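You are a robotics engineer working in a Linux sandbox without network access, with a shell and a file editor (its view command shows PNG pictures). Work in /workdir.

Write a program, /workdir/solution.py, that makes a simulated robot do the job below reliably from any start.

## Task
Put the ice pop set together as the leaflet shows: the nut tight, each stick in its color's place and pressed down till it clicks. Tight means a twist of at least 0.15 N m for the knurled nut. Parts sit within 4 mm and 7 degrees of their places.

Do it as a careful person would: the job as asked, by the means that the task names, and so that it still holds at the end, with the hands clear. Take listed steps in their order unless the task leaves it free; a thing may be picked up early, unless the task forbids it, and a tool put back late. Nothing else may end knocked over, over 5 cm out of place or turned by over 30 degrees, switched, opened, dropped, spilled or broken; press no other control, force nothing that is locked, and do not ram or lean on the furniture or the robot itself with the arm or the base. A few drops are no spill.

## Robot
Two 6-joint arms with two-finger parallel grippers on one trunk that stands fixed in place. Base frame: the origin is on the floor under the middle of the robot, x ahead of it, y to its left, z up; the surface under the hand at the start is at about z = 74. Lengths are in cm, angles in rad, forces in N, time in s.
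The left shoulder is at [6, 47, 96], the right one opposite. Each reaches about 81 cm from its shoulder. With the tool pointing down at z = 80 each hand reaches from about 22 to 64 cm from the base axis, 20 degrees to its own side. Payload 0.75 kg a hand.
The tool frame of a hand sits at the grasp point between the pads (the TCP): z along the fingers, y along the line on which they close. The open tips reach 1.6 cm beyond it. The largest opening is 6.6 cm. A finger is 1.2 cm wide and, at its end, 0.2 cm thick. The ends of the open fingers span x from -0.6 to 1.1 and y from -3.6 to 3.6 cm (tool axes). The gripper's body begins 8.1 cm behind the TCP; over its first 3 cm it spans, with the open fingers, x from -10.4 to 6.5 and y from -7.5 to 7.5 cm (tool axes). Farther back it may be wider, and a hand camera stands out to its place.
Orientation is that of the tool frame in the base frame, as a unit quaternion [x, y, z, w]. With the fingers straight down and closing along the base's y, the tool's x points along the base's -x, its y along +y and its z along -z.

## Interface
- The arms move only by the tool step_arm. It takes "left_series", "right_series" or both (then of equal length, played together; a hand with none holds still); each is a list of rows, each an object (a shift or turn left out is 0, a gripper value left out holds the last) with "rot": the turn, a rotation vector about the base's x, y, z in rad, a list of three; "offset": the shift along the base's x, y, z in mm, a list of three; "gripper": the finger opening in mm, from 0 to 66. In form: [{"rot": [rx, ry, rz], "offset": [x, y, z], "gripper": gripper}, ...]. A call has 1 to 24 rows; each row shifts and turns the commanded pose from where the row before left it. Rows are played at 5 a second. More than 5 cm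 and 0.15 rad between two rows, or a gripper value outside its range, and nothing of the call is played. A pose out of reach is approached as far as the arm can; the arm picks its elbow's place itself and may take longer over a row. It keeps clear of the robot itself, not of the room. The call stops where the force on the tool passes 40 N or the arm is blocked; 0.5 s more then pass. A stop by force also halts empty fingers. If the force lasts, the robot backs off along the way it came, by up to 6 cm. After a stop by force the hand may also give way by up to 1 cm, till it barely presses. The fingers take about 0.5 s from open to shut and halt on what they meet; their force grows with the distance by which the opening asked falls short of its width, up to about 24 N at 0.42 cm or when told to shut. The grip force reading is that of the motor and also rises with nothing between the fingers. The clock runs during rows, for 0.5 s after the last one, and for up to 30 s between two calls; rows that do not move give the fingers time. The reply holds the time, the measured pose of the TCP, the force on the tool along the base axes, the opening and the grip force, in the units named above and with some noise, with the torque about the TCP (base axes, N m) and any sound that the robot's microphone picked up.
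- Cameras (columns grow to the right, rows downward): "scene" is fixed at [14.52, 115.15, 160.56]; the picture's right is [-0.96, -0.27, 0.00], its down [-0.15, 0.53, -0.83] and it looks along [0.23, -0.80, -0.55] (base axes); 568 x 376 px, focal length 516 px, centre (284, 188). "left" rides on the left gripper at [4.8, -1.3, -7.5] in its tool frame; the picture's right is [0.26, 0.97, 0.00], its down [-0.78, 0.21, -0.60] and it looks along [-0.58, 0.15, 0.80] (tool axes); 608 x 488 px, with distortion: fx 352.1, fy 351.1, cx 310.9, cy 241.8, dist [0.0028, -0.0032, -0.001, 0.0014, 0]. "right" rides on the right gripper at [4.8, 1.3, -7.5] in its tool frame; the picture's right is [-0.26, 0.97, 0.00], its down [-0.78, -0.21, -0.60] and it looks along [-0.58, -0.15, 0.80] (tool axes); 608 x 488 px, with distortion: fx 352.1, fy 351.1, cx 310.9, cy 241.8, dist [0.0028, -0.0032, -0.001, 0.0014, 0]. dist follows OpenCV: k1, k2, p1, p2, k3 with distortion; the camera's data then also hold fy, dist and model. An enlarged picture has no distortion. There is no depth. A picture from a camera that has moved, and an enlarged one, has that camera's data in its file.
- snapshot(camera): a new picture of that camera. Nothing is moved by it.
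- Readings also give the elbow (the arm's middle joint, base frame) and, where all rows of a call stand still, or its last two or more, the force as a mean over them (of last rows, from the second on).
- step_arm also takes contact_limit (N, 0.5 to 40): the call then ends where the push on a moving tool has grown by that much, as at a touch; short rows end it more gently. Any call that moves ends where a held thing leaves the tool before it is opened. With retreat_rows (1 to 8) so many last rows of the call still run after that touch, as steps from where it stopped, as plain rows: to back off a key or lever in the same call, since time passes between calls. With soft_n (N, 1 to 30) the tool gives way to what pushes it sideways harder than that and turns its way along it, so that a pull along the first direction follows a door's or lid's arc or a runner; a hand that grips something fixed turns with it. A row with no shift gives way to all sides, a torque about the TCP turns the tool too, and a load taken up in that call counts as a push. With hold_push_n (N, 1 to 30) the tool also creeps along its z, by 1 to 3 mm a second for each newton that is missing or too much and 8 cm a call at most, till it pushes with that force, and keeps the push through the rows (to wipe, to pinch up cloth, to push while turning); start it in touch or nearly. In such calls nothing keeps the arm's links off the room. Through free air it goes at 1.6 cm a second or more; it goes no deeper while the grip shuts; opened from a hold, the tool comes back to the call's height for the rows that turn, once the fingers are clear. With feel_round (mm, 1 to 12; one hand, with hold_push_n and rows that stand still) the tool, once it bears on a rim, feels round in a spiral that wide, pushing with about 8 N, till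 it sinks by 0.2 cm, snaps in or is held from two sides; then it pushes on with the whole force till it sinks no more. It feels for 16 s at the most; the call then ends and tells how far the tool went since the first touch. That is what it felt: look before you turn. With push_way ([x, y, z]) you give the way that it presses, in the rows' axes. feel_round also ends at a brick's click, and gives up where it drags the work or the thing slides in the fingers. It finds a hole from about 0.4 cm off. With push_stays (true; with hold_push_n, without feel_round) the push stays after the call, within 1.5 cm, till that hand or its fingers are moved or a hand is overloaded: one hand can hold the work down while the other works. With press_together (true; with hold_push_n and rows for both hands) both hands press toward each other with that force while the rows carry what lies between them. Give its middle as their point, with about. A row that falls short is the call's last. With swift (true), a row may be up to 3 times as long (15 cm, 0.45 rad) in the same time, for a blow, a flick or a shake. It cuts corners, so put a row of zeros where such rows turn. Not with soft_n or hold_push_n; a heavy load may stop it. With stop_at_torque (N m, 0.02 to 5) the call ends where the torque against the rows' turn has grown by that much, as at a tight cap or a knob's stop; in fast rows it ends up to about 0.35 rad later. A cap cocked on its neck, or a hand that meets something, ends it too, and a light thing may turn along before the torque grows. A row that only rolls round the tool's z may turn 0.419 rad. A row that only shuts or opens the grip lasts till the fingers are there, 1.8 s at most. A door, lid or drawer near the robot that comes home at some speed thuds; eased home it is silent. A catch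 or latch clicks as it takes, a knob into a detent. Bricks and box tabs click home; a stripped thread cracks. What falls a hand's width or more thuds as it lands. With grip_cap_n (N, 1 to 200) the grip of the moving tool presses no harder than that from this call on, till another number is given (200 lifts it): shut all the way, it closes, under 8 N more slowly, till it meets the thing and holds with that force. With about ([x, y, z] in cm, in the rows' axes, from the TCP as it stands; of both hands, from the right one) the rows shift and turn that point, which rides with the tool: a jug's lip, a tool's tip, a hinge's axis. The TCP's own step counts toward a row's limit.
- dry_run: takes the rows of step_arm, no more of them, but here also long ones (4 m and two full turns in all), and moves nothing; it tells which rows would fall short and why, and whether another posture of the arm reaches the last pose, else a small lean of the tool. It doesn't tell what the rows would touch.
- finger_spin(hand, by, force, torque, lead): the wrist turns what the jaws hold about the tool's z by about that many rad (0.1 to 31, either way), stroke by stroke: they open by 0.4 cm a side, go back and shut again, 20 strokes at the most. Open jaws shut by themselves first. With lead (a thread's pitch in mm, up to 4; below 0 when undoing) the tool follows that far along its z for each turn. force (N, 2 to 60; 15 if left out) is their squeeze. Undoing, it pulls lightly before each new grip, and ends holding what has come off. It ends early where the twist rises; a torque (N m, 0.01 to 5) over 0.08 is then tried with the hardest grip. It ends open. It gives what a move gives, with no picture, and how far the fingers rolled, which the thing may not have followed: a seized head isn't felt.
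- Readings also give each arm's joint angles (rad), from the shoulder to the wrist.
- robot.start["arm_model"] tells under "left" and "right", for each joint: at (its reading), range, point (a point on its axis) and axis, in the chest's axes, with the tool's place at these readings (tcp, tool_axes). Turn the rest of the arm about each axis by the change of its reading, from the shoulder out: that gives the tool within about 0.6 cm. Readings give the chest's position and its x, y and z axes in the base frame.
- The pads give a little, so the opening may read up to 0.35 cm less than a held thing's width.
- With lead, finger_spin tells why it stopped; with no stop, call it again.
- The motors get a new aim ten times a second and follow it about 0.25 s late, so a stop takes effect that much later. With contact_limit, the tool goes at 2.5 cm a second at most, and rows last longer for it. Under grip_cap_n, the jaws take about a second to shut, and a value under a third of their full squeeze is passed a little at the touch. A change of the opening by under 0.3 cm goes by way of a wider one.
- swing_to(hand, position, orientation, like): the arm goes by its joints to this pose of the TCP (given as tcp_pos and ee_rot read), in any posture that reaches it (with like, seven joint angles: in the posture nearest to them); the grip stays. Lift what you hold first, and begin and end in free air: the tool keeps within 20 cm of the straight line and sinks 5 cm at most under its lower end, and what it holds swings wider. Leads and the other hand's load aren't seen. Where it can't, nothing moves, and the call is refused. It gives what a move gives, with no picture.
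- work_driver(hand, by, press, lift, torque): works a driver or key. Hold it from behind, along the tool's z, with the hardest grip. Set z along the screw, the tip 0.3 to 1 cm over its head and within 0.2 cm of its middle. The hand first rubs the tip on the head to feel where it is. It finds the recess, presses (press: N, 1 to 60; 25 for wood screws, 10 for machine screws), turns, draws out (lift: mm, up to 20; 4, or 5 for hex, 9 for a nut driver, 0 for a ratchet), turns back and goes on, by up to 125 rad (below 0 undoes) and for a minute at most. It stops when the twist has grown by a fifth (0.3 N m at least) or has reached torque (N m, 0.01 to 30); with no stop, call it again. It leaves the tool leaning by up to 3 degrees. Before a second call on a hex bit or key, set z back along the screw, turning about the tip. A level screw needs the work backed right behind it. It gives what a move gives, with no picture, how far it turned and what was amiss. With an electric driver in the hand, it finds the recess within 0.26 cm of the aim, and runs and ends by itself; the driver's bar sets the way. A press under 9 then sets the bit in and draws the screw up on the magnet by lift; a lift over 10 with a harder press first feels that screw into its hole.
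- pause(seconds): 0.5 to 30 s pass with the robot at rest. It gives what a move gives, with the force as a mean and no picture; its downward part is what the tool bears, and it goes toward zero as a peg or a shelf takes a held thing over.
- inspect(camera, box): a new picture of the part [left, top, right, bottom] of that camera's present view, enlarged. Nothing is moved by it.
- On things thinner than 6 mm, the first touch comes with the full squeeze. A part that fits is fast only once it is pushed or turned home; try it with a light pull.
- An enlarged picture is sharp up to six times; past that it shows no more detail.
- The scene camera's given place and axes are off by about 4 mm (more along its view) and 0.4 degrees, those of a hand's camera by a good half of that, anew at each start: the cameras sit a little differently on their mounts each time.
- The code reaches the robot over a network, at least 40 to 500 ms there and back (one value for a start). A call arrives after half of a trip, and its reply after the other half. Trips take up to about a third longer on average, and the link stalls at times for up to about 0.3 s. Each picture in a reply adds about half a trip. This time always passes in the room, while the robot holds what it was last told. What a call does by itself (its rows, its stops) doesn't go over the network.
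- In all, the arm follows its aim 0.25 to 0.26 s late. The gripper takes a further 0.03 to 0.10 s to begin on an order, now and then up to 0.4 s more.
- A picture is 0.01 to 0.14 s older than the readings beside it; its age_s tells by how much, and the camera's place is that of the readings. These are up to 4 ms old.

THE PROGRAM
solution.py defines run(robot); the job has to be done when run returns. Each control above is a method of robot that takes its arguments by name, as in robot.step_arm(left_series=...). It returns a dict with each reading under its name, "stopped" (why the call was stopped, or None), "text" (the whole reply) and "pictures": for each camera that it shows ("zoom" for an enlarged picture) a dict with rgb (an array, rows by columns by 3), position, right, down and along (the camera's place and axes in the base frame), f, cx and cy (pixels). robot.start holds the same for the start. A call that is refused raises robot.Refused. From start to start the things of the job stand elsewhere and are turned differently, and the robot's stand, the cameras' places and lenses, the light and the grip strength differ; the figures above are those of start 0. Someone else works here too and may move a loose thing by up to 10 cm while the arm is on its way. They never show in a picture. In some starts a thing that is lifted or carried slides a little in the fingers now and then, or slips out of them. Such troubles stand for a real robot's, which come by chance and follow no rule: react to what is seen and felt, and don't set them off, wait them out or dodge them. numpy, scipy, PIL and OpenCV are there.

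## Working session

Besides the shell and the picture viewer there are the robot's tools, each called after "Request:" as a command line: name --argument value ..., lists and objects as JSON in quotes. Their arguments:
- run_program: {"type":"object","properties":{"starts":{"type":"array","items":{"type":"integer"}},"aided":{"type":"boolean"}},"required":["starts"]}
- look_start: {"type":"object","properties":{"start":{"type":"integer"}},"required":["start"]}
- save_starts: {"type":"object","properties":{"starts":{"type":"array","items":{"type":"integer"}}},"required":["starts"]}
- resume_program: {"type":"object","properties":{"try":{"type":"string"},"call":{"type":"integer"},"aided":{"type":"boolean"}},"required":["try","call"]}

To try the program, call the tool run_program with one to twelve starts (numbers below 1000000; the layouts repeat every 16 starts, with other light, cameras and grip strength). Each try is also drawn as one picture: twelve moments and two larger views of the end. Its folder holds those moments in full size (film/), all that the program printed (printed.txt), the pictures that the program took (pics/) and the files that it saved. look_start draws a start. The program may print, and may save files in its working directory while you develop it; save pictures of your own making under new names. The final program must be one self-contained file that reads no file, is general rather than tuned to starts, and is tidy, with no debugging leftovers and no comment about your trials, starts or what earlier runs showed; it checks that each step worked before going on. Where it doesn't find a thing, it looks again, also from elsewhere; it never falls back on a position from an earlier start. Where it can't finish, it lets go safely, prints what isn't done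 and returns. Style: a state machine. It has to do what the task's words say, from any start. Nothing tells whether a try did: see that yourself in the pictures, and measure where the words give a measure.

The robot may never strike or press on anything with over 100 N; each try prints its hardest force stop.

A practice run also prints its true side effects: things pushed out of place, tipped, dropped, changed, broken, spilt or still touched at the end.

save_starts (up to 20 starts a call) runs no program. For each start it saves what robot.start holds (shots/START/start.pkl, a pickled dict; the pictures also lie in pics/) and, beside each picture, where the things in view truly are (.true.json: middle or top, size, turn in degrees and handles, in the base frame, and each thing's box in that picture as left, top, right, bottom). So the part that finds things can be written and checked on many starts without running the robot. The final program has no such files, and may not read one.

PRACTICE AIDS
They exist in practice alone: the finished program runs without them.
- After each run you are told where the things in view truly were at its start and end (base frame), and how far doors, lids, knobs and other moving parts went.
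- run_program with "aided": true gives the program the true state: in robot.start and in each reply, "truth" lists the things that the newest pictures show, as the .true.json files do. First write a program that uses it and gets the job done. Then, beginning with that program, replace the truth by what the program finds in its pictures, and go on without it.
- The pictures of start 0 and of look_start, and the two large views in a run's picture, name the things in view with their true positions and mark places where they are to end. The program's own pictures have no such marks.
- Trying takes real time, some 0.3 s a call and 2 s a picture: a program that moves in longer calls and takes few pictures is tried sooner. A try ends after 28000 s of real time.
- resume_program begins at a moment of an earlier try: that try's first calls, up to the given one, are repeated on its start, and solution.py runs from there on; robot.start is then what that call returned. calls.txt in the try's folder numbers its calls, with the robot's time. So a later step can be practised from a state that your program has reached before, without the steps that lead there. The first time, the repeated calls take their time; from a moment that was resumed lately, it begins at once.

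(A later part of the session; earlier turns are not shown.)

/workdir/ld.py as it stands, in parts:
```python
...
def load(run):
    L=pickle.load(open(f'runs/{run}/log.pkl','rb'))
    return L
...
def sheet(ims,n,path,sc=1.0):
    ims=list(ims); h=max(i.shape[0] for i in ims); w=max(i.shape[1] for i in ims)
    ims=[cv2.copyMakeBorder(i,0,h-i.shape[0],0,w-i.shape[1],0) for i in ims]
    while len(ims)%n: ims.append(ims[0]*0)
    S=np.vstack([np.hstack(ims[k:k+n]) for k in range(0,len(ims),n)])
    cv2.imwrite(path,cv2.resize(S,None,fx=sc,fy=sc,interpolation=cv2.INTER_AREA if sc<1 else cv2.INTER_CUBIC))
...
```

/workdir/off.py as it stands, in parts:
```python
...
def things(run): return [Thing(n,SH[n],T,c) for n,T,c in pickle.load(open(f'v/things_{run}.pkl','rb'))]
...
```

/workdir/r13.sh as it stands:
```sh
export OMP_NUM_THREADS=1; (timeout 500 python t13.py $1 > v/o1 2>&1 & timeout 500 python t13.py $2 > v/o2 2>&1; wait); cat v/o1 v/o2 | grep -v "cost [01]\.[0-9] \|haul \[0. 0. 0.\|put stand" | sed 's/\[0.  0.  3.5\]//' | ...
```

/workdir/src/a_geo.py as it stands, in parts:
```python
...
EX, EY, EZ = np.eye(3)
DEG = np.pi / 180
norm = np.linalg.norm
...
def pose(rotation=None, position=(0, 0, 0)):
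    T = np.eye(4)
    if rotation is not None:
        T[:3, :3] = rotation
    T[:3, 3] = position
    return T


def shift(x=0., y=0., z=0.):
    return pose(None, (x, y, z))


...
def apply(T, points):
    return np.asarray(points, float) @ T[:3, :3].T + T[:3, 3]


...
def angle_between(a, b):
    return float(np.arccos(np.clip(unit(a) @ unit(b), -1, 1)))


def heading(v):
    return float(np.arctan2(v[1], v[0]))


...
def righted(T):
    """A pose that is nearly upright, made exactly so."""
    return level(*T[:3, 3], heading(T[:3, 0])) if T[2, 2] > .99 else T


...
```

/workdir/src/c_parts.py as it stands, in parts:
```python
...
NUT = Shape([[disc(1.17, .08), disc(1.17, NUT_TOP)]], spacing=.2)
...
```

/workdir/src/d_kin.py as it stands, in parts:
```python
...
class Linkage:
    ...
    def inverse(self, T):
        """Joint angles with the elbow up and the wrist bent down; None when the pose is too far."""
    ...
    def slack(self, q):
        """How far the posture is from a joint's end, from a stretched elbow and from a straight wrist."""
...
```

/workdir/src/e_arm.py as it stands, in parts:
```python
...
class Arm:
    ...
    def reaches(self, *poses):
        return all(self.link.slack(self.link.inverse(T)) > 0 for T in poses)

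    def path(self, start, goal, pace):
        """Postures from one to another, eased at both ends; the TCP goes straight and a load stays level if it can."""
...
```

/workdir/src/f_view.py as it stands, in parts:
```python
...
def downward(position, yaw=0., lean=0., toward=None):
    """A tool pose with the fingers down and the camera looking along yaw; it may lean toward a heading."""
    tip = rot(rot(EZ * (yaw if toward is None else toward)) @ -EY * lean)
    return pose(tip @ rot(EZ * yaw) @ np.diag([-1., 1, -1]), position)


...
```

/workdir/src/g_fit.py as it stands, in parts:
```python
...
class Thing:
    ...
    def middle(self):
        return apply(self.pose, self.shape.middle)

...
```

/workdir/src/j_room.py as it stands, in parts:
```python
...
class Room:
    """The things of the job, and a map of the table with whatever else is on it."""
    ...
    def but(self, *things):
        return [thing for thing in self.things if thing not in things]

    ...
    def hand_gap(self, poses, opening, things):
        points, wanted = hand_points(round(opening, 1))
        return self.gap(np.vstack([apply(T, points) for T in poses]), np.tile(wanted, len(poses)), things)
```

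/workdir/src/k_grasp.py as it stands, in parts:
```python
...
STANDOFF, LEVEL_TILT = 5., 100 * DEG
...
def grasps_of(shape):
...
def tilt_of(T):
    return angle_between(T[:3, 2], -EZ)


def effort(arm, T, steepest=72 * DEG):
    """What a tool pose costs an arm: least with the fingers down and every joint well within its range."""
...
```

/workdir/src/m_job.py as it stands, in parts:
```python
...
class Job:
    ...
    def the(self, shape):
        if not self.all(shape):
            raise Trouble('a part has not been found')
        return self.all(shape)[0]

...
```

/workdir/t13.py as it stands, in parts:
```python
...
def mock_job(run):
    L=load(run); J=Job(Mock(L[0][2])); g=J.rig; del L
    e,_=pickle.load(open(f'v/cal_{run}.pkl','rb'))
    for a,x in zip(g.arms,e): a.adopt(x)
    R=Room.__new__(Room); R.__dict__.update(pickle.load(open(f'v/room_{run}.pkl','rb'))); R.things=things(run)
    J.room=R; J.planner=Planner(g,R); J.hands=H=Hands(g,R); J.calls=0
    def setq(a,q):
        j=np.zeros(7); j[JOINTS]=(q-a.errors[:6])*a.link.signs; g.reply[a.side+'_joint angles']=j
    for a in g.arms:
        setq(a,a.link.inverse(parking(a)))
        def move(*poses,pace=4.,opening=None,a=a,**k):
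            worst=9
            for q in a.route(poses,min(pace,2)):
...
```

```bash
cd /workdir; cat src/i_find.py; cat exp/rec.py exp/main.py off.py ld.py mv.py
```

```text
# ---------------------------------------------------------------- finding things

WORKSPACE = np.array([[20., -66.], [86., 96.]])


class Plan:
    """The views of a level area laid over each other; edges at a chosen height add up, all others blur."""

    def __init__(self, views, area=WORKSPACE, cell=.2):
        self.views, self.corner, self.cell = views, area[0], cell
        self.size = ((area[1] - area[0]) / cell).astype(int)
        self.fields = {}

    def lay(self, view, image, z):
        """A picture as it falls on the level z, and where it is of use."""
        back = inv(view.pose)
        lens = np.array([[view.f, 0, view.centre[0]], [0, view.f, view.centre[1]], [0, 0, 1]])
        warp = lens @ np.c_[back[:3, :2] * self.cell, apply(back, [*self.corner, z])]
        flat, clear = (cv2.warpPerspective(source, warp, tuple(self.size), flags=cv2.WARP_INVERSE_MAP | how)
                       for source, how in ((image, cv2.INTER_LINEAR), (view.clear, cv2.INTER_NEAREST)))
        foot = ((view.pose[:2, 3] - self.corner) / self.cell).astype(int)
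        return flat, clear & cv2.circle(np.zeros_like(clear), foot.tolist(), int(36 / self.cell), 1, -1)

    def field(self, z):
        if z not in self.fields:
            total, count = np.zeros((*self.size[::-1], 2), np.float32), np.zeros(self.size[::-1], np.float32)
            for view in self.views:
                blur = self.cell * view.f / max(view.pose[2, 3] - z, 5) * .4
                flat, clear = self.lay(view, cv2.GaussianBlur(view.rgb, (0, 0), blur), z)
                gx, gy = (cv2.Sobel(flat, cv2.CV_32F, *order, scale=1 / 8) for order in ((1, 0), (0, 1)))
                xx, yy, xy = (cv2.transform(a * b, np.ones((1, 3))) for a, b in ((gx, gx), (gy, gy), (gx, gy)))
                total += np.dstack([yy - xx, -2 * xy]) * (clear / (xx + yy + 50))[..., None]
                count += clear
            self.fields[z] = cv2.GaussianBlur(total / (count[..., None] + min(1., len(self.views) / 6)), (0, 0), .6)
        return self.fields[z]

    def search(self, thing, height, count, depth=.2, turns=np.pi, apart=2.5):
        """The likeliest places for a thing that rests as given, by its edges at a height above the table."""
        shape, field = thing.shape, self.field(TABLE + height)
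        index, _ = shape.seen_edges(apply(inv(thing.pose), thing.middle + [.1, .1, 1000]), True)
        points, tangents = apply(thing.pose, shape.point[index]), shape.tangent[index] @ thing.pose[:3, :3].T
        weight = shape.length[index] * norm(tangents[:, :2], axis=1) * (np.abs(points[:, 2] - TABLE - height) < depth)
        half = int(shape.radius / self.cell) + 2
        padded = cv2.copyMakeBorder(field, half, half, half, half, cv2.BORDER_CONSTANT)
        best, yaws = np.full(field.shape[:2], -1., np.float32), np.zeros(field.shape[:2])
        for yaw in np.arange(0, turns, .45 / norm((points - thing.middle)[weight > 0, :2], axis=1).max()):
            cells = np.round((points - thing.middle) @ rot(EZ * yaw).T / self.cell).astype(int) + half
            angle = 2 * (np.arctan2(tangents[:, 1], tangents[:, 0]) + yaw)
            template = np.zeros((2 * half + 1, 2 * half + 1, 2), np.float32)
            np.add.at(template, (cells[:, 1], cells[:, 0]), np.c_[np.cos(angle), np.sin(angle)] * weight[:, None])
            score = cv2.matchTemplate(padded, template, cv2.TM_CCORR) / weight.sum()
            yaws[score > best] = yaw
            best = np.maximum(best, score)
        places = []
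        for _ in range(count):
            row, column = np.unravel_index(best.argmax(), best.shape)
            x, y = self.corner + np.array([column, row]) * self.cell
            places.append(thing.at(level(x, y, 0, yaws[row, column]) @ shift(*-thing.middle[:2]) @ thing.pose))
            places[-1].score = best[row, column]
            cv2.circle(best, (int(column), int(row)), int(apart / self.cell), -1, -1)
        return places

    def volume(self, colour):
        """For cells above the table, by x, y and z: the share of the views that see this colour there."""
        layers = []
        for z in TABLE + np.arange(0, 10, self.cell):
            laid = [self.lay(view, view.tint(colour), z) for view in self.views]
            seen = np.sum([clear for _, clear in laid], axis=0) + min(.5, len(self.views) / 10)
            layers.append((np.sum([flat * clear for flat, clear in laid], axis=0) / 255 / seen).T)
        return np.dstack(layers).astype(np.float32)

    def search_colour(self, thing, rotations, count):
        """Groups of likely poses for a coloured thing: its colour fills it and does not surround it."""
        shape, volume = thing.shape, self.volume(thing.colour)
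        grid = np.stack(np.meshgrid(*[np.arange(-12, 13) * .6] * 3), -1).reshape(-1, 3) + [0, 0, .2]
        distance = shape.distance(grid)
        inside, shell = grid[distance < 0], grid[(distance > .6) & (distance < 1.1)][::5]
        slim = 1 / (norm(inside[:, None] - inside, axis=2) < 1.3).sum(1)
        weights = np.r_[slim / slim.sum(), np.full(len(shell), -1 / len(shell))].astype(np.float32)
        dense = ndimage.uniform_filter(volume, 3)
        seeds = np.argwhere((dense > .3) & (dense - ndimage.uniform_filter(volume, (15, 15, 1)) > .17)
                            & (dense > .75 * ndimage.maximum_filter(dense, 5)))
        if not len(seeds):
            return []
        padded = np.pad(volume, 16)
        strides = np.array(padded.strides) // padded.itemsize
        points = np.vstack([inside, shell]) - inside.mean(0)
        scores = np.array([padded.ravel('K')[((seeds + 16) @ strides)[:, None]
                                             + np.round(points @ R.T / self.cell).astype(int) @ strides] @ weights
                           for R in rotations])
        places, groups = seeds * self.cell + [*self.corner, TABLE], []
        while len(groups) < count and scores.max() > .15:
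            near = norm(places - places[scores.max(0).argmax()], axis=1) < 2.2
            local, group = np.where(near, scores, 0), []
            while len(group) < 3 and local.max() > .15:
                r, seed = np.unravel_index(local.argmax(), local.shape)
                group.append(thing.at(pose(rotations[r], places[seed]) @ pose(None, -inside.mean(0))))
                local[(rotations[:, :, 2] @ rotations[r, :, 2] > .88)
                      & (np.abs(rotations[:, :, 0] @ rotations[r, :, 0]) > .6)] = 0
            groups.append(group)
            scores[:, near] = 0
        return groups


def rotations_of(tilts, rolls):
    return np.array([rot(EZ * yaw * DEG) @ rot(EY * tilt * DEG) @ rot(EZ * roll * DEG)
                     for yaw in range(0, 360, 15) for tilt in tilts for roll in rolls])


def can_rest(thing, others):
    """Whether a thing could lie like this: borne by something, and not sunk into anything."""
    points = apply(thing.pose, thing.shape.cloud)
    lowest = points[:, 2].min() - TABLE
    borne = lowest < .45 or thing.shape is FRAME
    for other in others:
        if norm(other.middle - thing.middle) < other.shape.radius + thing.shape.radius:
            upright = thing.pose[2, 2] > .9 and thing.shape not in (NUT, other.shape)
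            gaps = other.shape.distance(apply(inv(other.pose), points), hollow=upright)
            if (gaps < -.3).mean() > .06 or (gaps < .15).mean() > (.6 if upright else .4):
                return False
            borne |= gaps.min() < .45
    return borne and lowest > -.45


class Finder:
    """Finds the things of the job in some views of an area."""

    def __init__(self, views, known=(), area=WORKSPACE):
        self.views, self.known = views, list(known)
        self.fine, self.coarse = Plan(views, area), Plan(views, area, .5)

    def choose(self, groups, count, least, free=FREE, reach=.8):
        """The best of the guesses after fitting; those that fit badly or lie inside other things drop out."""
        def fitted(guess, views):
            return fit(guess, views_of(guess.middle, self.views, views), reach, free, self.known)

        def score(thing):
            return thing.score

        rough = [max((fitted(guess, 5) for guess in group), key=score) for group in groups]
        chosen = []
        for thing in sorted((fitted(t, 10) for t in rough if t.score > least * .7), key=score, reverse=True):
            if can_rest(thing, self.known): NOTE('found', thing.name, thing.colour, thing.score, thing.in_view, thing.middle) #DEBUG
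            if (len(chosen) < count and thing.score > least and thing.in_view > 3 * thing.shape.radius
                    and can_rest(thing, self.known)):
                chosen.append(thing)
                self.known.append(thing)
        return chosen

    def plate(self, name, shape, heights, top, least=.5, turns=1):
        guesses = [guess for z in heights for guess in self.fine.search(Thing(name, shape, shift(z=TABLE + z)), z + top, 2)]
        if turns == 2:
            middle = shape.point[np.abs(shape.point[:, 2] - top) < .1].mean(0)
            guesses += [g.at(g.pose @ pose(rot(EZ * np.pi), middle) @ pose(None, -middle)) for g in guesses]
        return self.choose([[guess] for guess in guesses], 1, least, freedom(tilt=1, height=.3))

    def stand(self):
        return self.plate('stand', STAND, [0], .8)

    def frame(self):
        return self.plate('frame', FRAME, [2], FRAME_THICK) or self.plate('frame', FRAME, [0, 1, 3, POST_TOP], FRAME_THICK)

    def boards(self):
        return (self.plate('mold board', MOLD_BOARD, [0], 3., .35, 2)
                + self.plate('stick board', STICK_BOARD, [0], 6.5, .35, 2))

    def upright_molds(self, count):
        guesses = self.fine.search(Thing('mold', MOLD, shift(z=TABLE + .2)), MOLD_TOP + .2, count + 3)
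        return self.choose([[guess] for guess in guesses], count, .42, freedom(tilt=3, height=.5))

    def lying_molds(self, count):
        groups = []
        for roll, z in ((np.pi / 2, 1.45), (0, 2.45)) if count else ():
            lying = Thing('mold', MOLD, pose(rot(EY * 83 * DEG) @ rot(EZ * roll), EZ * (TABLE + z)) @ pose(None, -MOLD.middle))
            for guess in self.fine.search(lying, z + .4, 16, depth=2., turns=2 * np.pi, apart=1.5):
                groups.append([guess, guess.at(pose(rot(EZ * np.pi), guess.middle) @ pose(None, -guess.middle) @ guess.pose)])
        return self.choose(groups, count, .42, reach=1.)

    def sticks(self, colour, count):
        rotations = rotations_of((0, 20, 68, 80, 92, 104, 115, 128), (0, 45, 90, 135))
        return self.choose(self.coarse.search_colour(Thing('stick', STICK, None, colour), rotations, count + 4), count, .42)

    def is_dark(self, point):
        """Whether a spot is without colour and no brighter than its pictures are on the whole."""
        seen = [(v.sample(v.smooth, v.project(point[None]))[0], v.smooth[v.clear > 0][::97].mean())
                for v in views_of(point, self.views, 6)]
        return bool(seen) and np.median([max(rgb.mean() / mean, np.ptp(rgb) / (.4 * rgb.max() + 1)) for rgb, mean in seen]) < 1

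    def nut(self):
        for tilt, z, top, depth in ((0, .85, NUT_TOP + .1, .2), (np.pi / 2, 1.15, 1.5, 1.)):
            resting = Thing('nut', NUT, pose(rot(EY * tilt), EZ * (TABLE + z)) @ pose(None, -NUT.middle))
            guesses = [[guess] for guess in self.fine.search(resting, top, 60, depth, 2 * tilt + .01, 1.5)
                       if self.is_dark(guess.middle) and can_rest(guess.at(shift(z=.3) @ guess.pose), self.known)]
            found = self.choose(guesses[:8], 1, .45, freedom(tilt=3, height=.5))
            if found:
                return found
        return []


import pickle, time, re, zlib
class Rec:
    """practice-only recorder"""
    def __init__(s,robot):
        s._r=robot; s.start=robot.start; s.Refused=robot.Refused; s.log=[('start',{},s.pack(robot.start))]; s.f=open('trace.txt','w'); s.t0=time.time()
    def pack(s,r):
        r=dict(r); r['pictures']={c:{**p,'rgb':cv2.imencode('.png',p['rgb'])[1]} for c,p in r.get('pictures',{}).items()}; return r
    def note(s,*a):
        with np.printoptions(precision=2,suppress=True,linewidth=200): print(f'[{len(s.log)-1}]',*[('%.2f'%x if isinstance(x,float) else x) for x in a],file=s.f,flush=True)
    def __getattr__(s,n):
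        def f(**k):
            try: r=getattr(s._r,n)(**k)
            except s.Refused as e: s.note(n,'REFUSED',e); raise
            s.log.append((n,k,s.pack(r)))
            ex=[l for l in r['text'].split('\n') if not re.match(r'clock|(left|right)_(tcp|ee|ft|mom|grip|fing|joint|elb|mean)|chest|taken|(left|right) joints allow|[\d.]+ times',l)]
            if ex: s.note(n,'>>',' | '.join(ex))
            return r
        return f
    def save(s): s.note('real',time.time()-s.t0,'cpu',time.process_time()); pickle.dump(s.log,open('log.pkl','wb'))
import os, traceback
REC=None; KEPT=[]; POINTS={}; COUNT=[0]
def NOTE(*a,keep=None):
    REC.note(*[x for x in a if x is not None])
    if keep: KEPT.append((len(REC.log)-1,a[0],[(t.name,t.pose.copy(),t.colour) for t in keep]))
def CHECKPOINT(J,state):
    COUNT[0]+=1
    NOTE('STATE',state.name,'clock',float(J.rig.reply['clock']),'cpu',time.process_time())
    if J.room:
        POINTS[len(REC.log)-1]=dict(state=state.name,start={k:v for k,v in J.rig.reply.items() if k!='pictures'},errors=[a.errors for a in J.rig.arms],gray=[a.gray for a in J.rig.arms],
            things=[(t.name,t.pose.copy(),t.colour) for t in J.room.things],room={k:v for k,v in J.room.__dict__.items() if k not in('things','dbg')},tight=J.tight,clicked=set(J.clicked))
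    if COUNT[0]>LIMIT or state.name==STOP: raise SystemError('limit')
def run(robot):
    global REC
    REC=Rec(robot); state=State.CALIBRATE; P=None
    if robot.start['clock']>1:
        P=pickle.load(open(f'/workdir/runs/{RESUME[0]}/points.pkl','rb'))[0][RESUME[1]]
        REC.start={**P['start'],**robot.start,'arm_model':P['start']['arm_model']}; REC.log[0][2]['arm_model']=P['start']['arm_model']
    J=Job(REC)
    if P:
        SH={'stand':STAND,'frame':FRAME,'mold':MOLD,'stick':STICK,'nut':NUT,'mold board':MOLD_BOARD,'stick board':STICK_BOARD}
        for a,e,g in zip(J.rig.arms,P['errors'],P['gray']): a.adopt(e); a.gray=g; a.find_aim()
        R=J.room=Room.__new__(Room); R.__dict__.update(P['room']); R.things=[Thing(n,SH[n],T,c) for n,T,c in P['things']]
        J.planner,J.hands,J.tight,J.clicked,state=Planner(J.rig,R),Hands(J.rig,R),P['tight'],P['clicked'],State[P['state']]
    try: J.run(state)
    except SystemError: print('stopped by the harness')
    except Exception: print(traceback.format_exc()[-700:]); NOTE(traceback.format_exc())
    finally: REC.save(); pickle.dump((POINTS,KEPT),open('points.pkl','wb'))
from ld import *
import time,json,os,sys
exec(''.join(open(f).read() for f in sorted(glob.glob('src/*.py'))))
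ZO={'ice pop stand':4.35,'slotted frame':1.25,'ice pop mold':4.4,'knurled nut':.85,'mold drying board':1.5,'stick drying board':3.25}
def survey(run,cal=True):
    L=load(run)
    class R: start=L[0][2]
    g=Rig(R); V=[]; truth={}
    for n,k,r in L:
        g.reply.update(r)
        for t in r.get('truth',[]): truth[(t['name'],tuple(np.round(t['centre'][:2])))]=t
        if n=='snapshot' and k['camera']!='scene':
            a=getattr(g,k['camera']); V.append(View(pic(r),a))
    f=f'v/cal_{run}.pkl'
    if cal and os.path.exists(f):
        e,g.points=pickle.load(open(f,'rb'))
        for a,x in zip(g.arms,e): a.adopt(x)
        for v in V: v.mask_fingers()
    return g,V,list(truth.values())

def CHECKPOINT(*a): pass
def NOTE(*a,keep=None):
    if os.environ.get('V'): print('     ',*[('%.2f'%x if isinstance(x,float) else x) for x in a])
SH={'stand':STAND,'frame':FRAME,'mold':MOLD,'stick':STICK,'nut':NUT,'mold board':MOLD_BOARD,'stick board':STICK_BOARD}
def things(run): return [Thing(n,SH[n],T,c) for n,T,c in pickle.load(open(f'v/things_{run}.pkl','rb'))]
def overlay(v,ts,others=(),size=300,margin=1.1,full=False):
    c=v.project(ts[0].middle); r=ts[0].shape.radius*v.f/norm(v.pose[:3,3]-ts[0].middle)*margin; sc=size/2/r
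    if full: sc=full; c=np.zeros(2); r=0
    im=cv2.warpAffine(v.rgb[:,:,::-1],np.array([[sc,0,-(c[0]-r)*sc],[0,sc,-(c[1]-r)*sc]]),tuple((v.size*sc).astype(int)) if full else (size,size),flags=cv2.INTER_CUBIC)
    for t in ts:
        e=Edges(v,t,.3,[o for o in list(others)+list(ts) if o is not t])
        if len(e.points):
            for u,l in zip(v.project(apply(t.pose,e.points)),e.match(t.pose,.07)[1]): cv2.circle(im,tuple(np.round((u-c+r)*sc*8).astype(int)),8,(0,int(255*min(1,l*1.5)),int(255*min(1,2-2*l))),-1,cv2.LINE_AA,3)
    return im
def job(run):
    """views by call number, checkpoints, kept fits"""
    L=load(run); P,K=pickle.load(open(f'runs/{run}/points.pkl','rb'))
    class R: start=L[0][2]
    p=P[min(P)]; R.start={**p['start'],**R.start}
    g=Rig(R); V={}
    for a,e,gr in zip(g.arms,p['errors'],p['gray']): a.adopt(e); a.gray=gr
    class Lazy(dict):
        def __missing__(s,i):
            g.reply.update(S[i]); return View(pic(L[i][2]),getattr(g,L[i][1]['camera']))
    S={}
    for i,(n,k,r) in enumerate(L):
        g.reply.update(r)
        if n=='snapshot' and k['camera']!='scene': S[i]=dict(g.reply)
    V=Lazy(); V.calls=list(S); g.log=L
    return g,V,P,[(i,w,[Thing(n,SH[n],T,c) for n,T,c in ts]) for i,w,ts in K]
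import pickle,cv2,numpy as np,glob
np.set_printoptions(precision=2,suppress=True,linewidth=170)
def load(run):
    L=pickle.load(open(f'runs/{run}/log.pkl','rb'))
    return L
def img(run,i,c): return cv2.imread(f'runs/{run}/pics/{i:03d}_{c}.png')
def sheet(ims,n,path,sc=1.0):
    ims=list(ims); h=max(i.shape[0] for i in ims); w=max(i.shape[1] for i in ims)
    ims=[cv2.copyMakeBorder(i,0,h-i.shape[0],0,w-i.shape[1],0) for i in ims]
    while len(ims)%n: ims.append(ims[0]*0)
    S=np.vstack([np.hstack(ims[k:k+n]) for k in range(0,len(ims),n)])
    cv2.imwrite(path,cv2.resize(S,None,fx=sc,fy=sc,interpolation=cv2.INTER_AREA if sc<1 else cv2.INTER_CUBIC))
def pic(r,c=None):
    p=r['pictures']; p=dict(p[c] if c else next(iter(p.values()))); p['rgb']=cv2.imdecode(p['rgb'],1); return p
def bgr(r,c=None): return pic(r,c)['rgb'][:,:,::-1].copy()
# which things moved between pictures (aided runs)
from ld import *
import sys
L=load(sys.argv[1]); seen=[]
for i,(n,k,r) in enumerate(L):
    for t in r.get('truth',[]):
        if all(t['name']!=a or np.abs(np.array(t['centre'])-c).max()>.25 for a,c in seen):
            if i>86 and (len(sys.argv)<3 or sys.argv[2] in t['name']): print(i,t['name'],t['centre'],t.get('yaw'),t.get('tilt'))
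            seen.append((t['name'],t['centre']))
```

```bash
cd /workdir; bash r13.sh "0 2 4 5 7" "8 12 13 14 15"
```

```text
start 0
  4s seize nut [ 38.6 -17.8  74.8] right side 2.3 tilt 30.0 then 30.0 cost 3.5 
  4s put nut [38.   6.5 73.9] -0.2
STICKS: no way to take the stick
  17s TROUBLE no way to take the stick
start 2
NUT: no way to take the nut
  2s TROUBLE no way to take the nut
start 4
  0s haul [-1.5  2.6  0. ] 67.1
  3s put stick [ 36.8 -11.   75.6] -0.2
NUT: no way to take the nut
  3s TROUBLE no way to take the nut
start 5
  2s put stick [33.8 -9.5 75.6] -0.2
  4s put stick [33.8 -9.5 75.6] -0.2
  7s put stick [33.8 -9.5 75.6] -0.2
  9s put stick [33.8 -9.5 75.6] -0.2
  11s put stick [33.8 -9.5 75.6] -0.2
  14s put stick [33.8 -9.5 75.6] -0.2
  16s put stick [33.8 -9.5 75.6] -0.2
  18s put stick [33.8 -9.5 75.6] -0.2
  20s put stick [33.8 -9.5 75.6] -0.2
  22s put stick [33.8 -9.5 75.6] -0.2
  25s put stick [33.8 -9.5 75.6] -0.2
   LOOP
start 7
  3s put nut [30.5  5.  73.9] -0.2
  6s seize mold [26.9 27.6 75.2] left body 4.3 tilt 4.5 then 9.0 cost 4.9 
  7s put mold [38.1  9.4 75. ] -0.2
  8s seize mold [35.  12.5 75.5] left body 4.3 tilt 6.0 then 6.0 cost 4.0 
  8s put mold [38.1  9.4 75. ] -0.2
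  9s seize mold [35.  12.5 75.5] left body 4.3 tilt 6.0 then 6.0 cost 4.0 
  9s put mold [38.1  9.4 75. ] -0.2
  10s seize mold [35.  12.5 75.5] left body 4.3 tilt 6.0 then 6.0 cost 4.0 
  10s put mold [38.1  9.4 75. ] -0.2
  11s seize mold [35.  12.5 75.5] left body 4.3 tilt 6.0 then 6.0 cost 4.0 
  11s put mold [38.1  9.4 75. ] -0.2
   LOOP
start 8
STAND: no way to take the stick
  1s TROUBLE no way to take the stick
start 12
  0s seize stand [55.7 14.4 78.5] left post 1.6 tilt 29.9 then 30.0 cost 4.1 
  4s put nut [33.5  5.  73.9] -0.2
  8s seize mold [44.5 61.1 75.5] left body 4.3 tilt 6.0 then 6.0 cost 4.4 
  8s put mold [47.8 20.8 75. ] -0.2
  9s seize mold [44.  23.  75.5] left body 4.3 tilt 6.0 then 6.0 cost 4.0 
  9s put mold [47.8 20.8 75. ] -0.2
  11s seize mold [44.  23.  75.5] left body 4.3 tilt 6.0 then 6.0 cost 4.0 
  11s put mold [47.8 20.8 75. ] -0.2
  12s seize mold [44.  23.  75.5] left body 4.3 tilt 6.0 then 6.0 cost 4.0 
  12s put mold [47.8 20.8 75. ] -0.2
  13s seize mold [44.  23.  75.5] left body 4.3 tilt 6.0 then 6.0 cost 4.0 
   LOOP
start 13
  1s put stick [ 30.6 -32.   76.5] -0.2
  5s put nut [30.5  5.  73.9] -0.1
  18s seize stick blue [58.5 -7.4 76.7] right blade 0.3 tilt 34.6 then 75.0 cost 2.1 
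      near miss -1.6 right stick [38.62 -3.52 88.3 ]
      near miss -0.4 right None [ 33.39 -63.6  102.  ]
  20s put stick [30.4 -6.  76.5] -0.1
   ok
start 14
  1s put stick [ 55.1 -43.   75.6] -0.2
  1s seize stand [57.8  0.4 78.5] left post 1.6 tilt 44.9 then 45.0 cost 2.3 
  1s haul [-3.5  3.5  0. ] 69.8
NUT: no way to take the nut
  3s TROUBLE no way to take the nut
start 15
  2s put stick [37.  -7.3 76.5] -0.2
  4s put stick [37.  -7.3 76.5] -0.2
  6s put stick [37.  -7.3 76.5] -0.2
  8s put stick [37.  -7.3 76.5] -0.2
  10s put stick [37.  -7.3 76.5] -0.2
  12s put stick [37.  -7.3 76.5] -0.2
  14s put stick [37.  -7.3 76.5] -0.2
  16s put stick [37.  -7.3 76.5] -0.2
  18s put stick [37.  -7.3 76.5] -0.2
  19s put stick [37.  -7.3 76.5] -0.2
  21s put stick [37.  -7.3 76.5] -0.2
   LOOP
```

```bash
cd /workdir; ls shots | head -30; ls shots/2 shots/2/pics 2>/dev/null; cat > /tmp/a.py <<'E'
import sys; sys.path.insert(0,'/workdir')
from off import *
for s in (0,2,4,8,14):
    run=f'01{int(s>7)}_start{s}'
    print(s)
    for t in things(run):
        if t.name!='mold': print('  ',t.name,t.colour,t.middle,'tilt %.0f'%(angle_between(t.pose[:3,2],EZ)/DEG),'zdir %.0f'%(heading(t.pose[:3,2])/DEG),'xdir %.0f'%(heading(t.pose[:3,0])/DEG))
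E
python /tmp/a.py
```

```text
0
1
10
11
12
13
14
15
2
3
4
5
6
7
8
9
shots/2:
pics
start.pkl

shots/2/pics:
000_left.json
000_left.png
000_left.true.json
000_right.json
000_right.png
000_right.true.json
000_scene.json
000_scene.png
000_scene.true.json
0
   stand None [52.72  3.83 78.46] tilt 0 zdir 161 xdir 87
   frame None [61.45 29.15 77.19] tilt 0 zdir -173 xdir 90
   mold board None [54.69 29.15 75.4 ] tilt 0 zdir 10 xdir -90
   stick board None [ 52.94 -28.94  77.2 ] tilt 0 zdir 12 xdir -88
   stick pink [ 38.69 -13.31  76.73] tilt 115 zdir -122 xdir 59
   stick pink [ 35.67 -23.95  75.79] tilt 106 zdir 111 xdir -159
   stick purple [ 37.73 -36.3   76.66] tilt 115 zdir -90 xdir 90
   stick purple [69.14 -7.47 76.07] tilt 67 zdir -50 xdir -40
   stick blue [ 70.94 -29.06  76.65] tilt 115 zdir -59 xdir 119
   stick blue [ 65.79 -37.55  76.69] tilt 115 zdir -129 xdir 48
   nut None [ 38.55 -17.82  74.81] tilt 2 zdir -132 xdir -9
2
   stand None [52.21  5.98 78.45] tilt 0 zdir -51 xdir 169
   frame None [56.34 34.24 77.19] tilt 0 zdir -96 xdir 90
   mold board None [49.58 34.26 75.45] tilt 0 zdir -0 xdir -90
   stick board None [ 48.47 -21.77  77.21] tilt 0 zdir -9 xdir -90
   stick pink [ 42.26 -17.64  76.24] tilt 106 zdir 77 xdir 167
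   stick pink [ 42.19 -27.81  77.19] tilt 116 zdir 35 xdir -145
   stick purple [ 52.29 -39.78  76.68] tilt 115 zdir -24 xdir 155
   stick purple [41.56 -8.69 75.75] tilt 106 zdir 115 xdir -155
   stick blue [40.95 -0.87 76.73] tilt 116 zdir -8 xdir 172
   stick blue [ 37.78 -23.57  76.68] tilt 107 zdir -64 xdir 117
   nut None [ 62.75 -10.59  74.75] tilt 4 zdir 165 xdir -2
4
   stand None [54.75  0.62 78.46] tilt 0 zdir -135 xdir 95
   frame None [56.02 29.27 77.2 ] tilt 0 zdir -47 xdir 90
   mold board None [49.25 29.23 75.45] tilt 0 zdir -15 xdir -90
   stick board None [ 48.68 -26.74  77.22] tilt 0 zdir -10 xdir -90
   stick pink [ 65.91 -31.92  75.79] tilt 106 zdir -22 xdir 68
   stick pink [ 42.11 -19.28  77.23] tilt 116 zdir -134 xdir 44
   stick purple [ 66.07 -24.64  75.73] tilt 106 zdir 25 xdir 114
   stick purple [ 49.13 -44.12  76.73] tilt 107 zdir -117 xdir 60
   stick blue [ 43.72 -28.16  76.2 ] tilt 105 zdir 119 xdir -152
   stick blue [ 35.35 -26.99  75.69] tilt 98 zdir 3 xdir 92
   nut None [ 76.19 -30.42  74.66] tilt 4 zdir 176 xdir -7
8
   stand None [52.18  5.06 78.46] tilt 0 zdir -168 xdir 90
   frame None [56.21 33.55 77.19] tilt 0 zdir -125 xdir 90
   mold board None [49.41 33.61 75.44] tilt 0 zdir 170 xdir -90
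   stick board None [ 48.   -22.39  77.22] tilt 0 zdir 3 xdir -90
   stick pink [60.97 -1.57 76.68] tilt 100 zdir -169 xdir 8
   stick pink [ 37.58 -31.16  76.76] tilt 115 zdir 180 xdir 2
   stick purple [ 67.85 -20.85  76.65] tilt 115 zdir -39 xdir 139
   stick purple [ 44.99 -41.07  75.84] tilt 70 zdir -112 xdir -16
   stick blue [ 43.37 -24.44  77.17] tilt 115 zdir -26 xdir 154
   stick blue [ 64.58 -34.33  75.71] tilt 105 zdir -11 xdir 80
   nut None [ 33.65 -11.62  74.91] tilt 1 zdir 122 xdir -1
14
   stand None [57.79  0.37 78.49] tilt 0 zdir -28 xdir 90
   frame None [61.71 28.86 77.2 ] tilt 0 zdir -21 xdir 90
   mold board None [54.94 28.9  75.45] tilt 0 zdir -12 xdir -90
   stick board None [ 53.74 -27.11  77.2 ] tilt 0 zdir 4 xdir -90
   stick pink [48.75  1.06 75.6 ] tilt 91 zdir 31 xdir 121
   stick pink [ 50.02 -31.42  76.29] tilt 106 zdir 95 xdir -175
   stick purple [ 66.46 -13.47  76.55] tilt 115 zdir -95 xdir -103
   stick purple [ 43.32 -28.65  75.76] tilt 106 zdir 168 xdir -101
   stick blue [42.13 -6.26 76.73] tilt 115 zdir 88 xdir -90
   stick blue [ 39.8  -20.28  76.72] tilt 116 zdir 81 xdir -97
   nut None [ 74.45 -26.73  74.68] tilt 4 zdir 163 xdir -6
```

```bash
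cd /workdir; cat > /tmp/b.py <<'E'
import sys; sys.path.insert(0,'/workdir')
from off import *
ims=[]
for s in (0,2,4,8,14,13):
    run=f'01{int(s>7)}_start{s}'
    R=Room.__new__(Room); R.__dict__.update(pickle.load(open(f'v/room_{run}.pkl','rb'))); R.things=things(run)
    im=np.zeros(R.height.shape+(3,),np.uint8); im[R.bare]=(90,140,170); im[R.height>0]=0; im[...,2][R.height>0]=np.clip(80+R.height*8,0,255)[R.height>0]
    im=cv2.resize(im,None,fx=4,fy=4,interpolation=cv2.INTER_NEAREST)
    for t in sorted(R.things,key=lambda t:-t.shape.radius):
        for c in t.shape.corners:
            w=apply(t.pose,c); p=((w[:,:2]-R.AREA[0])/R.CELL*4+2).astype(np.int32)[:,::-1].copy()
            col={'pink':(200,100,255),'blue':(255,150,0),'purple':(200,0,150),None:(255,255,255) if t.name!='nut' else (0,255,0)}[t.colour]
            cv2.polylines(im,[cv2.convexHull(p)],True,col,1)
    im=im[::-1,::-1][40:-20,500:].copy(); cv2.putText(im,str(s),(10,30),0,1,(255,255,255),2); ims.append(im)
sheet(ims,2,'v/maps.png',.8)
E
python /tmp/b.py
```

```text
(no output)
```

View /workdir/v/maps.png

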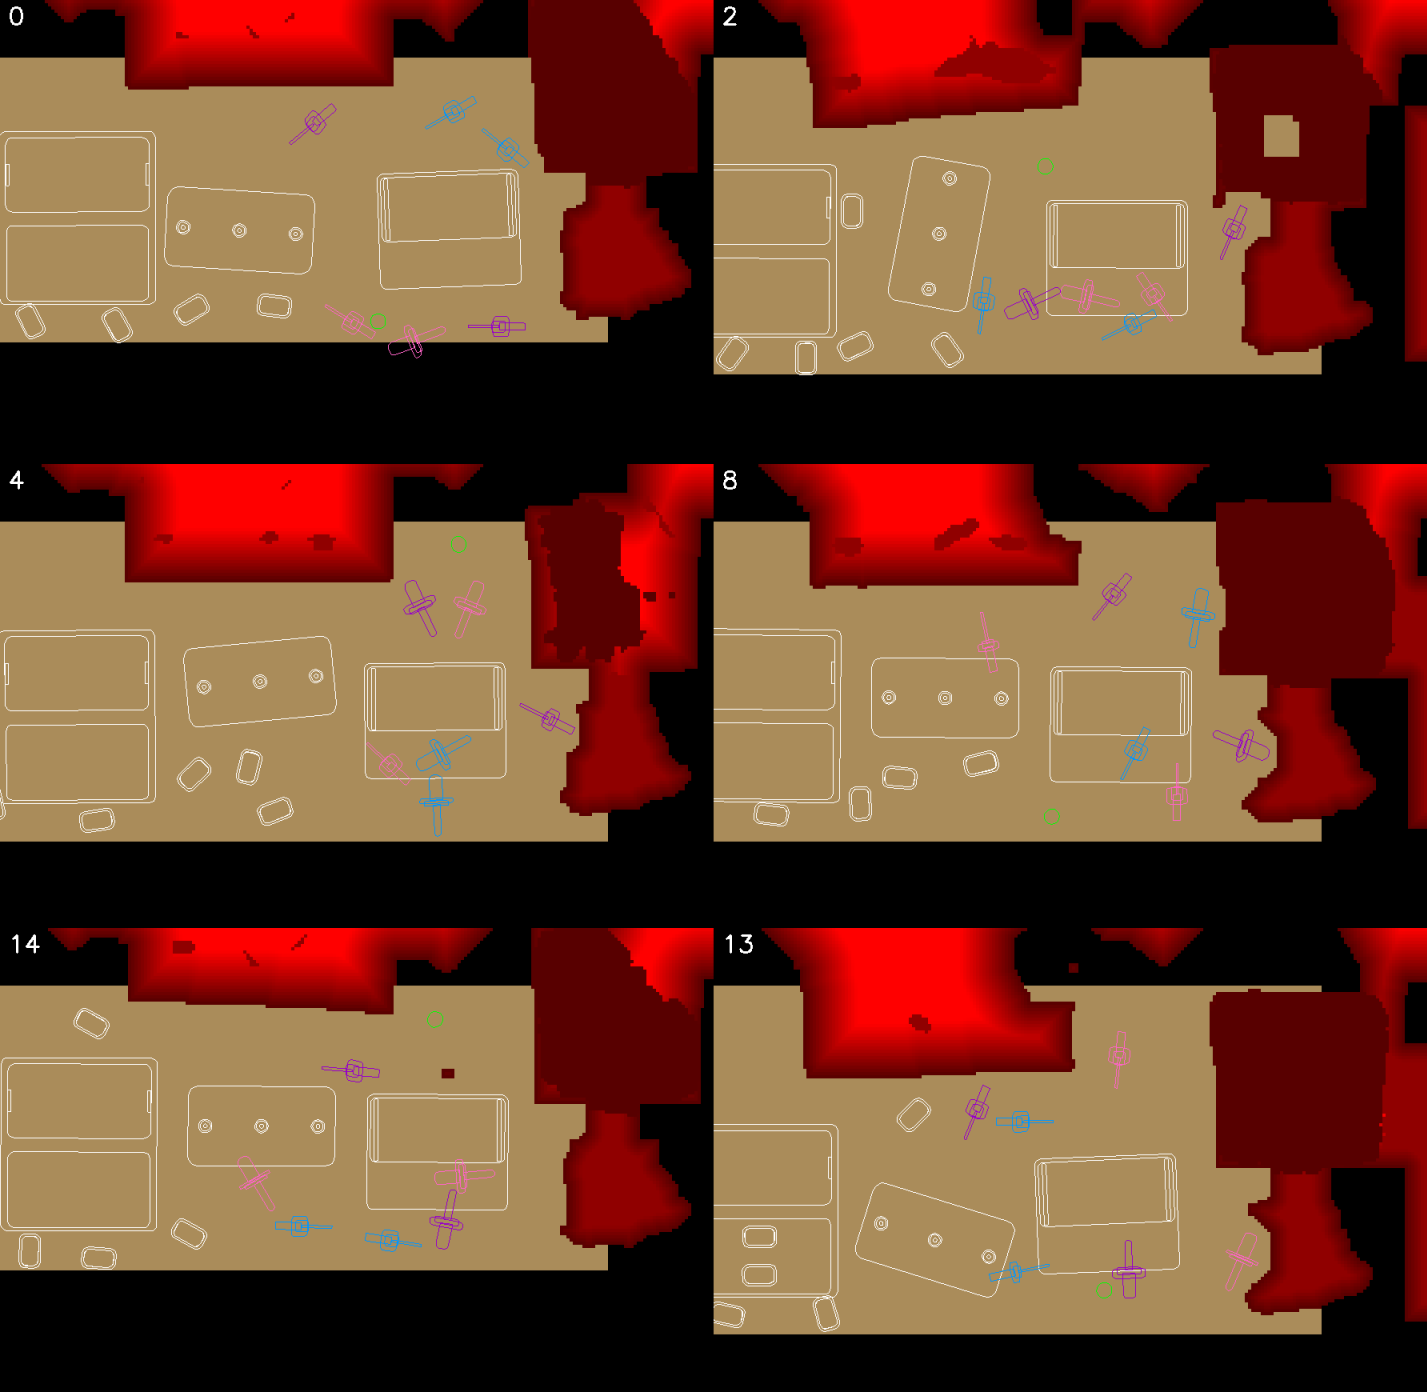

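```bash
cd /workdir; cat > t16.py <<'E'
from t13 import *
def why(s,name,near):
    J=mock_job(f'01{int(s>7)}_start{s}'); R=J.room
    t=min([t for t in R.things if t.name==name],key=lambda t:norm(t.middle[:2]-near)); 
    if name=='nut': t.pose=righted(t.pose)
    print('start',s,name,t.middle)
    rows=[]
    for a in J.rig.arms:
        for g in grasps_of(t.shape):
            T=t.pose@g.tool; e=effort(a,T)
            if np.isfinite(e):
                ap=[T @ shift(z=-back) for back in (0, 1., 2.5, STANDOFF)] + [shift(z=4) @ T @ shift(z=-STANDOFF)]
                rows.append((R.hand_gap([T],g.opening,R.but(t)),R.hand_gap([T],g.opening,[]),R.hand_gap(ap,g.opening,R.but(t)),a.side,g.part,g.width,g.opening,tilt_of(T)/DEG,e,a.reaches(ap[3]),a.reaches(shift(z=3.5)@T),T[2,0],T[2,1]))
    for r in sorted(rows,reverse=True)[:8]: print('   ',*['%.2f'%x if isinstance(x,float) else x for x in r])
    print(len(rows))
if __name__=='__main__':
    why(2,'nut',(0,0)); why(4,'nut',(0,0)); why(14,'nut',(0,0)); why(8,'stick',(61,-1)); why(0,'stick',(69,-7)); why(0,'stick',(71,-29)); why(0,'stick',(66,-37))
E
python t16.py
```

```text
start 2 nut [ 62.81 -10.61  74.75]
    -1.19 0.09 -1.29 right side 2.30 4.50 45.00 0.82 True True -0.71 0.00
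    -1.19 0.09 -1.29 right side 2.30 3.30 45.00 0.82 True True -0.71 0.00
    -1.20 0.09 -1.29 right side 2.30 4.50 45.00 1.05 True True -0.71 0.00
    -1.20 0.09 -1.29 right side 2.30 3.30 45.00 1.05 True True -0.71 0.00
    -1.21 0.09 -1.31 right side 2.30 4.50 45.00 0.89 True True -0.71 0.00
    -1.21 0.09 -1.31 right side 2.30 3.30 45.00 0.89 True True -0.71 0.00
    -1.28 0.11 -1.28 right side 2.30 4.50 30.00 0.61 True True -0.50 0.00
    -1.28 0.11 -1.28 right side 2.30 3.30 30.00 0.61 True True -0.50 0.00
34
start 4 nut [ 76.26 -30.43  74.66]
0
start 14 nut [ 74.51 -26.75  74.68]
    0.02 0.02 -0.96 right side 2.30 4.50 45.00 1.03 True True -0.71 0.00
    0.02 0.02 -0.96 right side 2.30 3.30 45.00 1.03 True True -0.71 0.00
    0.02 0.02 -1.20 right side 2.30 4.50 45.00 1.03 True True -0.71 0.00
    0.02 0.02 -1.20 right side 2.30 3.30 45.00 1.03 True True -0.71 0.00
    -1.30 -1.30 -1.38 right side 2.30 4.50 45.00 1.17 True True 0.71 0.00
    -1.30 -1.30 -1.38 right side 2.30 3.30 45.00 1.17 True True 0.71 0.00
    -1.33 -1.30 -1.43 right side 2.30 4.50 45.00 1.17 True True 0.71 0.00
    -1.33 -1.30 -1.43 right side 2.30 3.30 45.00 1.17 True True 0.71 0.00
8
start 8 stick [60.97 -1.57 76.68]
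    -0.82 1.41 -0.82 right handle 1.16 2.16 39.51 0.87 True True -0.64 -0.01
    -0.82 1.41 -0.82 right handle 1.16 3.36 39.51 0.87 True True -0.64 -0.01
    -1.02 0.07 -1.10 right handle 1.16 3.36 54.51 1.39 True True -0.81 -0.01
    -1.02 0.07 -1.10 right handle 1.16 2.16 54.51 1.39 True True -0.81 -0.01
    -1.05 0.71 -1.07 right handle 1.16 3.36 54.51 1.28 True True -0.81 -0.01
    -1.05 0.71 -1.07 right handle 1.16 2.16 54.51 1.28 True True -0.81 -0.01
    -1.12 1.10 -1.19 right handle 1.16 2.16 39.51 0.99 True True 0.64 0.01
    -1.12 1.10 -1.19 right handle 1.16 3.36 39.51 0.99 True True 0.64 0.01
32
start 0 stick [69.14 -7.47 76.07]
0
start 0 stick [ 70.94 -29.06  76.65]
    -1.33 -0.96 -1.43 right rim 0.35 1.95 63.86 1.57 True True -0.79 0.43
    -1.62 -0.99 -1.62 right blade 1.06 3.26 68.80 1.93 True True -0.22 -0.90
    -1.62 -0.99 -1.62 right blade 1.06 2.06 68.80 1.93 True True -0.22 -0.90
    -1.62 -1.10 -1.69 right blade 1.06 3.26 68.80 2.03 True True 0.22 0.90
    -1.62 -1.10 -1.69 right blade 1.06 2.06 68.80 2.03 True True 0.22 0.90
    -4.43 -4.43 -4.43 right rim 0.35 1.95 63.86 1.55 True True 0.79 -0.43
6
start 0 stick [ 65.79 -37.55  76.69]
    1.70 2.95 1.70 right rim 0.35 1.95 28.60 0.38 True True 0.21 0.43
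    1.33 3.25 1.33 right rim 0.35 1.95 28.60 0.53 True True -0.21 -0.43
    1.25 3.00 1.25 right blade 0.30 1.30 10.50 0.47 True True -0.18 -0.02
    1.22 3.39 1.22 right blade 0.30 1.30 25.45 0.28 True True -0.43 -0.02
    1.13 2.51 1.13 right blade 0.30 1.30 10.50 0.51 True True -0.18 -0.02
    0.90 3.39 0.90 right blade 0.30 1.30 25.45 0.35 True True 0.43 0.02
    0.90 2.51 0.90 right blade 0.30 1.30 10.50 0.61 True True 0.18 0.02
    0.88 2.49 0.88 right blade 0.30 2.50 10.50 0.51 True True -0.18 -0.02
136
```

```bash
cd /workdir; cat > /tmp/a.py <<'E'
import sys; sys.path.insert(0,'/workdir')
from t13 import *
J=mock_job('010_start4'); a=J.right; L=a.link
print(L.low,L.high,L.shoulder,L.upper,L.fore,L.hand,L.crook)
print(J.rig.robot.start['arm_model']['right'])
nut=J.the(NUT); nut.pose=righted(nut.pose)
b=heading(nut.middle-L.shoulder)
for tilt in range(30,80,5):
    T=downward(nut.middle+EZ*.2,b,tilt*DEG)@shift(z=-1.1); q=L.inverse(T); print(tilt,q,L.slack(q),J.room.hand_gap([T],3.3,J.room.but(nut)),J.room.hand_gap([T],3.3,[]))
for s in range(16):
    P=pickle.load(open(f'shots/{s}/start.pkl','rb')); print(s,P['chest position'],np.array(P['arm_model']['right']['point'])[1])
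E
python /tmp/a.py
```

```text
[-3.05 -1.82  0.03 -3.05 -1.83 -3.05] [3.05 1.22 3.11 3.05 2.2  3.05] [  5.89 -46.85  95.78] 30.588917927903235 30.006755905962244 19.971932805815264 0.19582165547340386
{'at': [-0.65712, 0.03892, 0.0, 1.58336, 0.00017, 1.55422, -0.65694], 'range': [[-3.05433, 3.05433], [-1.81514, 1.22173], [0.0, 0.0], [0.03491, 3.10669], [-3.05433, 3.05433], [-1.8326, 2.19911], [-3.05433, 3.05433]], 'point': [[6.0, -47.0, -4.81], [6.0, -47.0, 0.0], [6.0, -47.0, 0.0], [11.63, -51.35, 29.75], [27.45, -63.55, 28.72], [35.36, -69.65, 28.2], [35.07, -69.42, 17.74]], 'axis': [[0.0, 0.0, 1.0], [0.6108, 0.7918, 0.0], [0.0, 0.0, 0.0], [0.6108, 0.7918, 0.0], [0.7907, -0.61, -0.0514], [0.6108, 0.7918, 0.0001], [-0.0274, 0.0213, -0.9994]], 'slides': [False, False, False, False, False, False, False], 'tcp': [34.82, -69.22, 8.24], 'tool_axes': [[-0.9996, 0.0006, 0.0267], [0.0012, 0.9998, 0.0213], [-0.0266, 0.0213, -0.9994]]}
30 None -1.0 0.0799627285169123 0.0799627285169123
35 [ 0.23  1.33  0.4   0.    0.8  -0.  ] -0.18672637359494754 -0.3361591369946596 0.06661119008911384
40 [ 0.23  1.22  0.67  0.    0.55 -0.  ] -0.07359167633134482 -0.7916501842902389 0.05855940400636825
45 [ 0.23  1.16  0.82  0.    0.37 -0.  ] -0.02249665174661157 -0.9310372667192209 0.05586864922258314
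50 [ 0.23  1.14  0.93  0.    0.2  -0.  ] -0.05139856290692554 -1.1212319780658995 0.05855940400638246
55 [ 0.23  1.13  1.01  0.02  0.04 -0.01] -0.20710128011659362 -1.3718840321960157 -0.7043438058671453
60 [ 0.23  1.13  1.06  3.14  0.1  -3.14] -0.8368476825607467 -1.5855871538112662 -1.5855871538112662
65 [ 0.23  1.14  1.1   3.14  0.24 -3.14] -0.8402561174093175 -2.4547101388738977 -2.4547101388738977
70 [ 0.23  1.17  1.12  3.14  0.37 -3.14] -0.8412033203883831 -3.3050982103478983 -3.3050982103478983
75 [ 0.23  1.2   1.13 -3.14  0.5  -3.14] -0.841503463771931 -4.13027940153099 -4.13027940153099
0 [0.01, -0.01, 96.0] [  6. -47.   0.]
1 [-0.03, 0.02, 95.99] [  6. -47.   0.]
2 [-0.01, 0.01, 96.0] [  6. -47.   0.]
3 [0.02, -0.0, 96.0] [  6. -47.   0.]
4 [-0.0, -0.01, 96.0] [  6. -47.   0.]
5 [-0.02, 0.02, 96.01] [  6. -47.   0.]
6 [-0.01, 0.01, 96.01] [  6. -47.   0.]
7 [0.0, -0.0, 95.98] [  6. -47.   0.]
8 [0.01, -0.01, 96.0] [  6. -47.   0.]
9 [0.0, 0.0, 95.99] [  6. -47.   0.]
10 [0.01, -0.0, 96.0] [  6. -47.   0.]
11 [-0.01, 0.0, 95.98] [  6. -47.   0.]
12 [0.01, -0.01, 96.0] [  6. -47.   0.]
13 [-0.01, 0.01, 96.03] [  6. -47.   0.]
14 [0.02, -0.01, 96.0] [  6. -47.   0.]
15 [-0.01, -0.0, 96.0] [  6. -47.   0.]
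```

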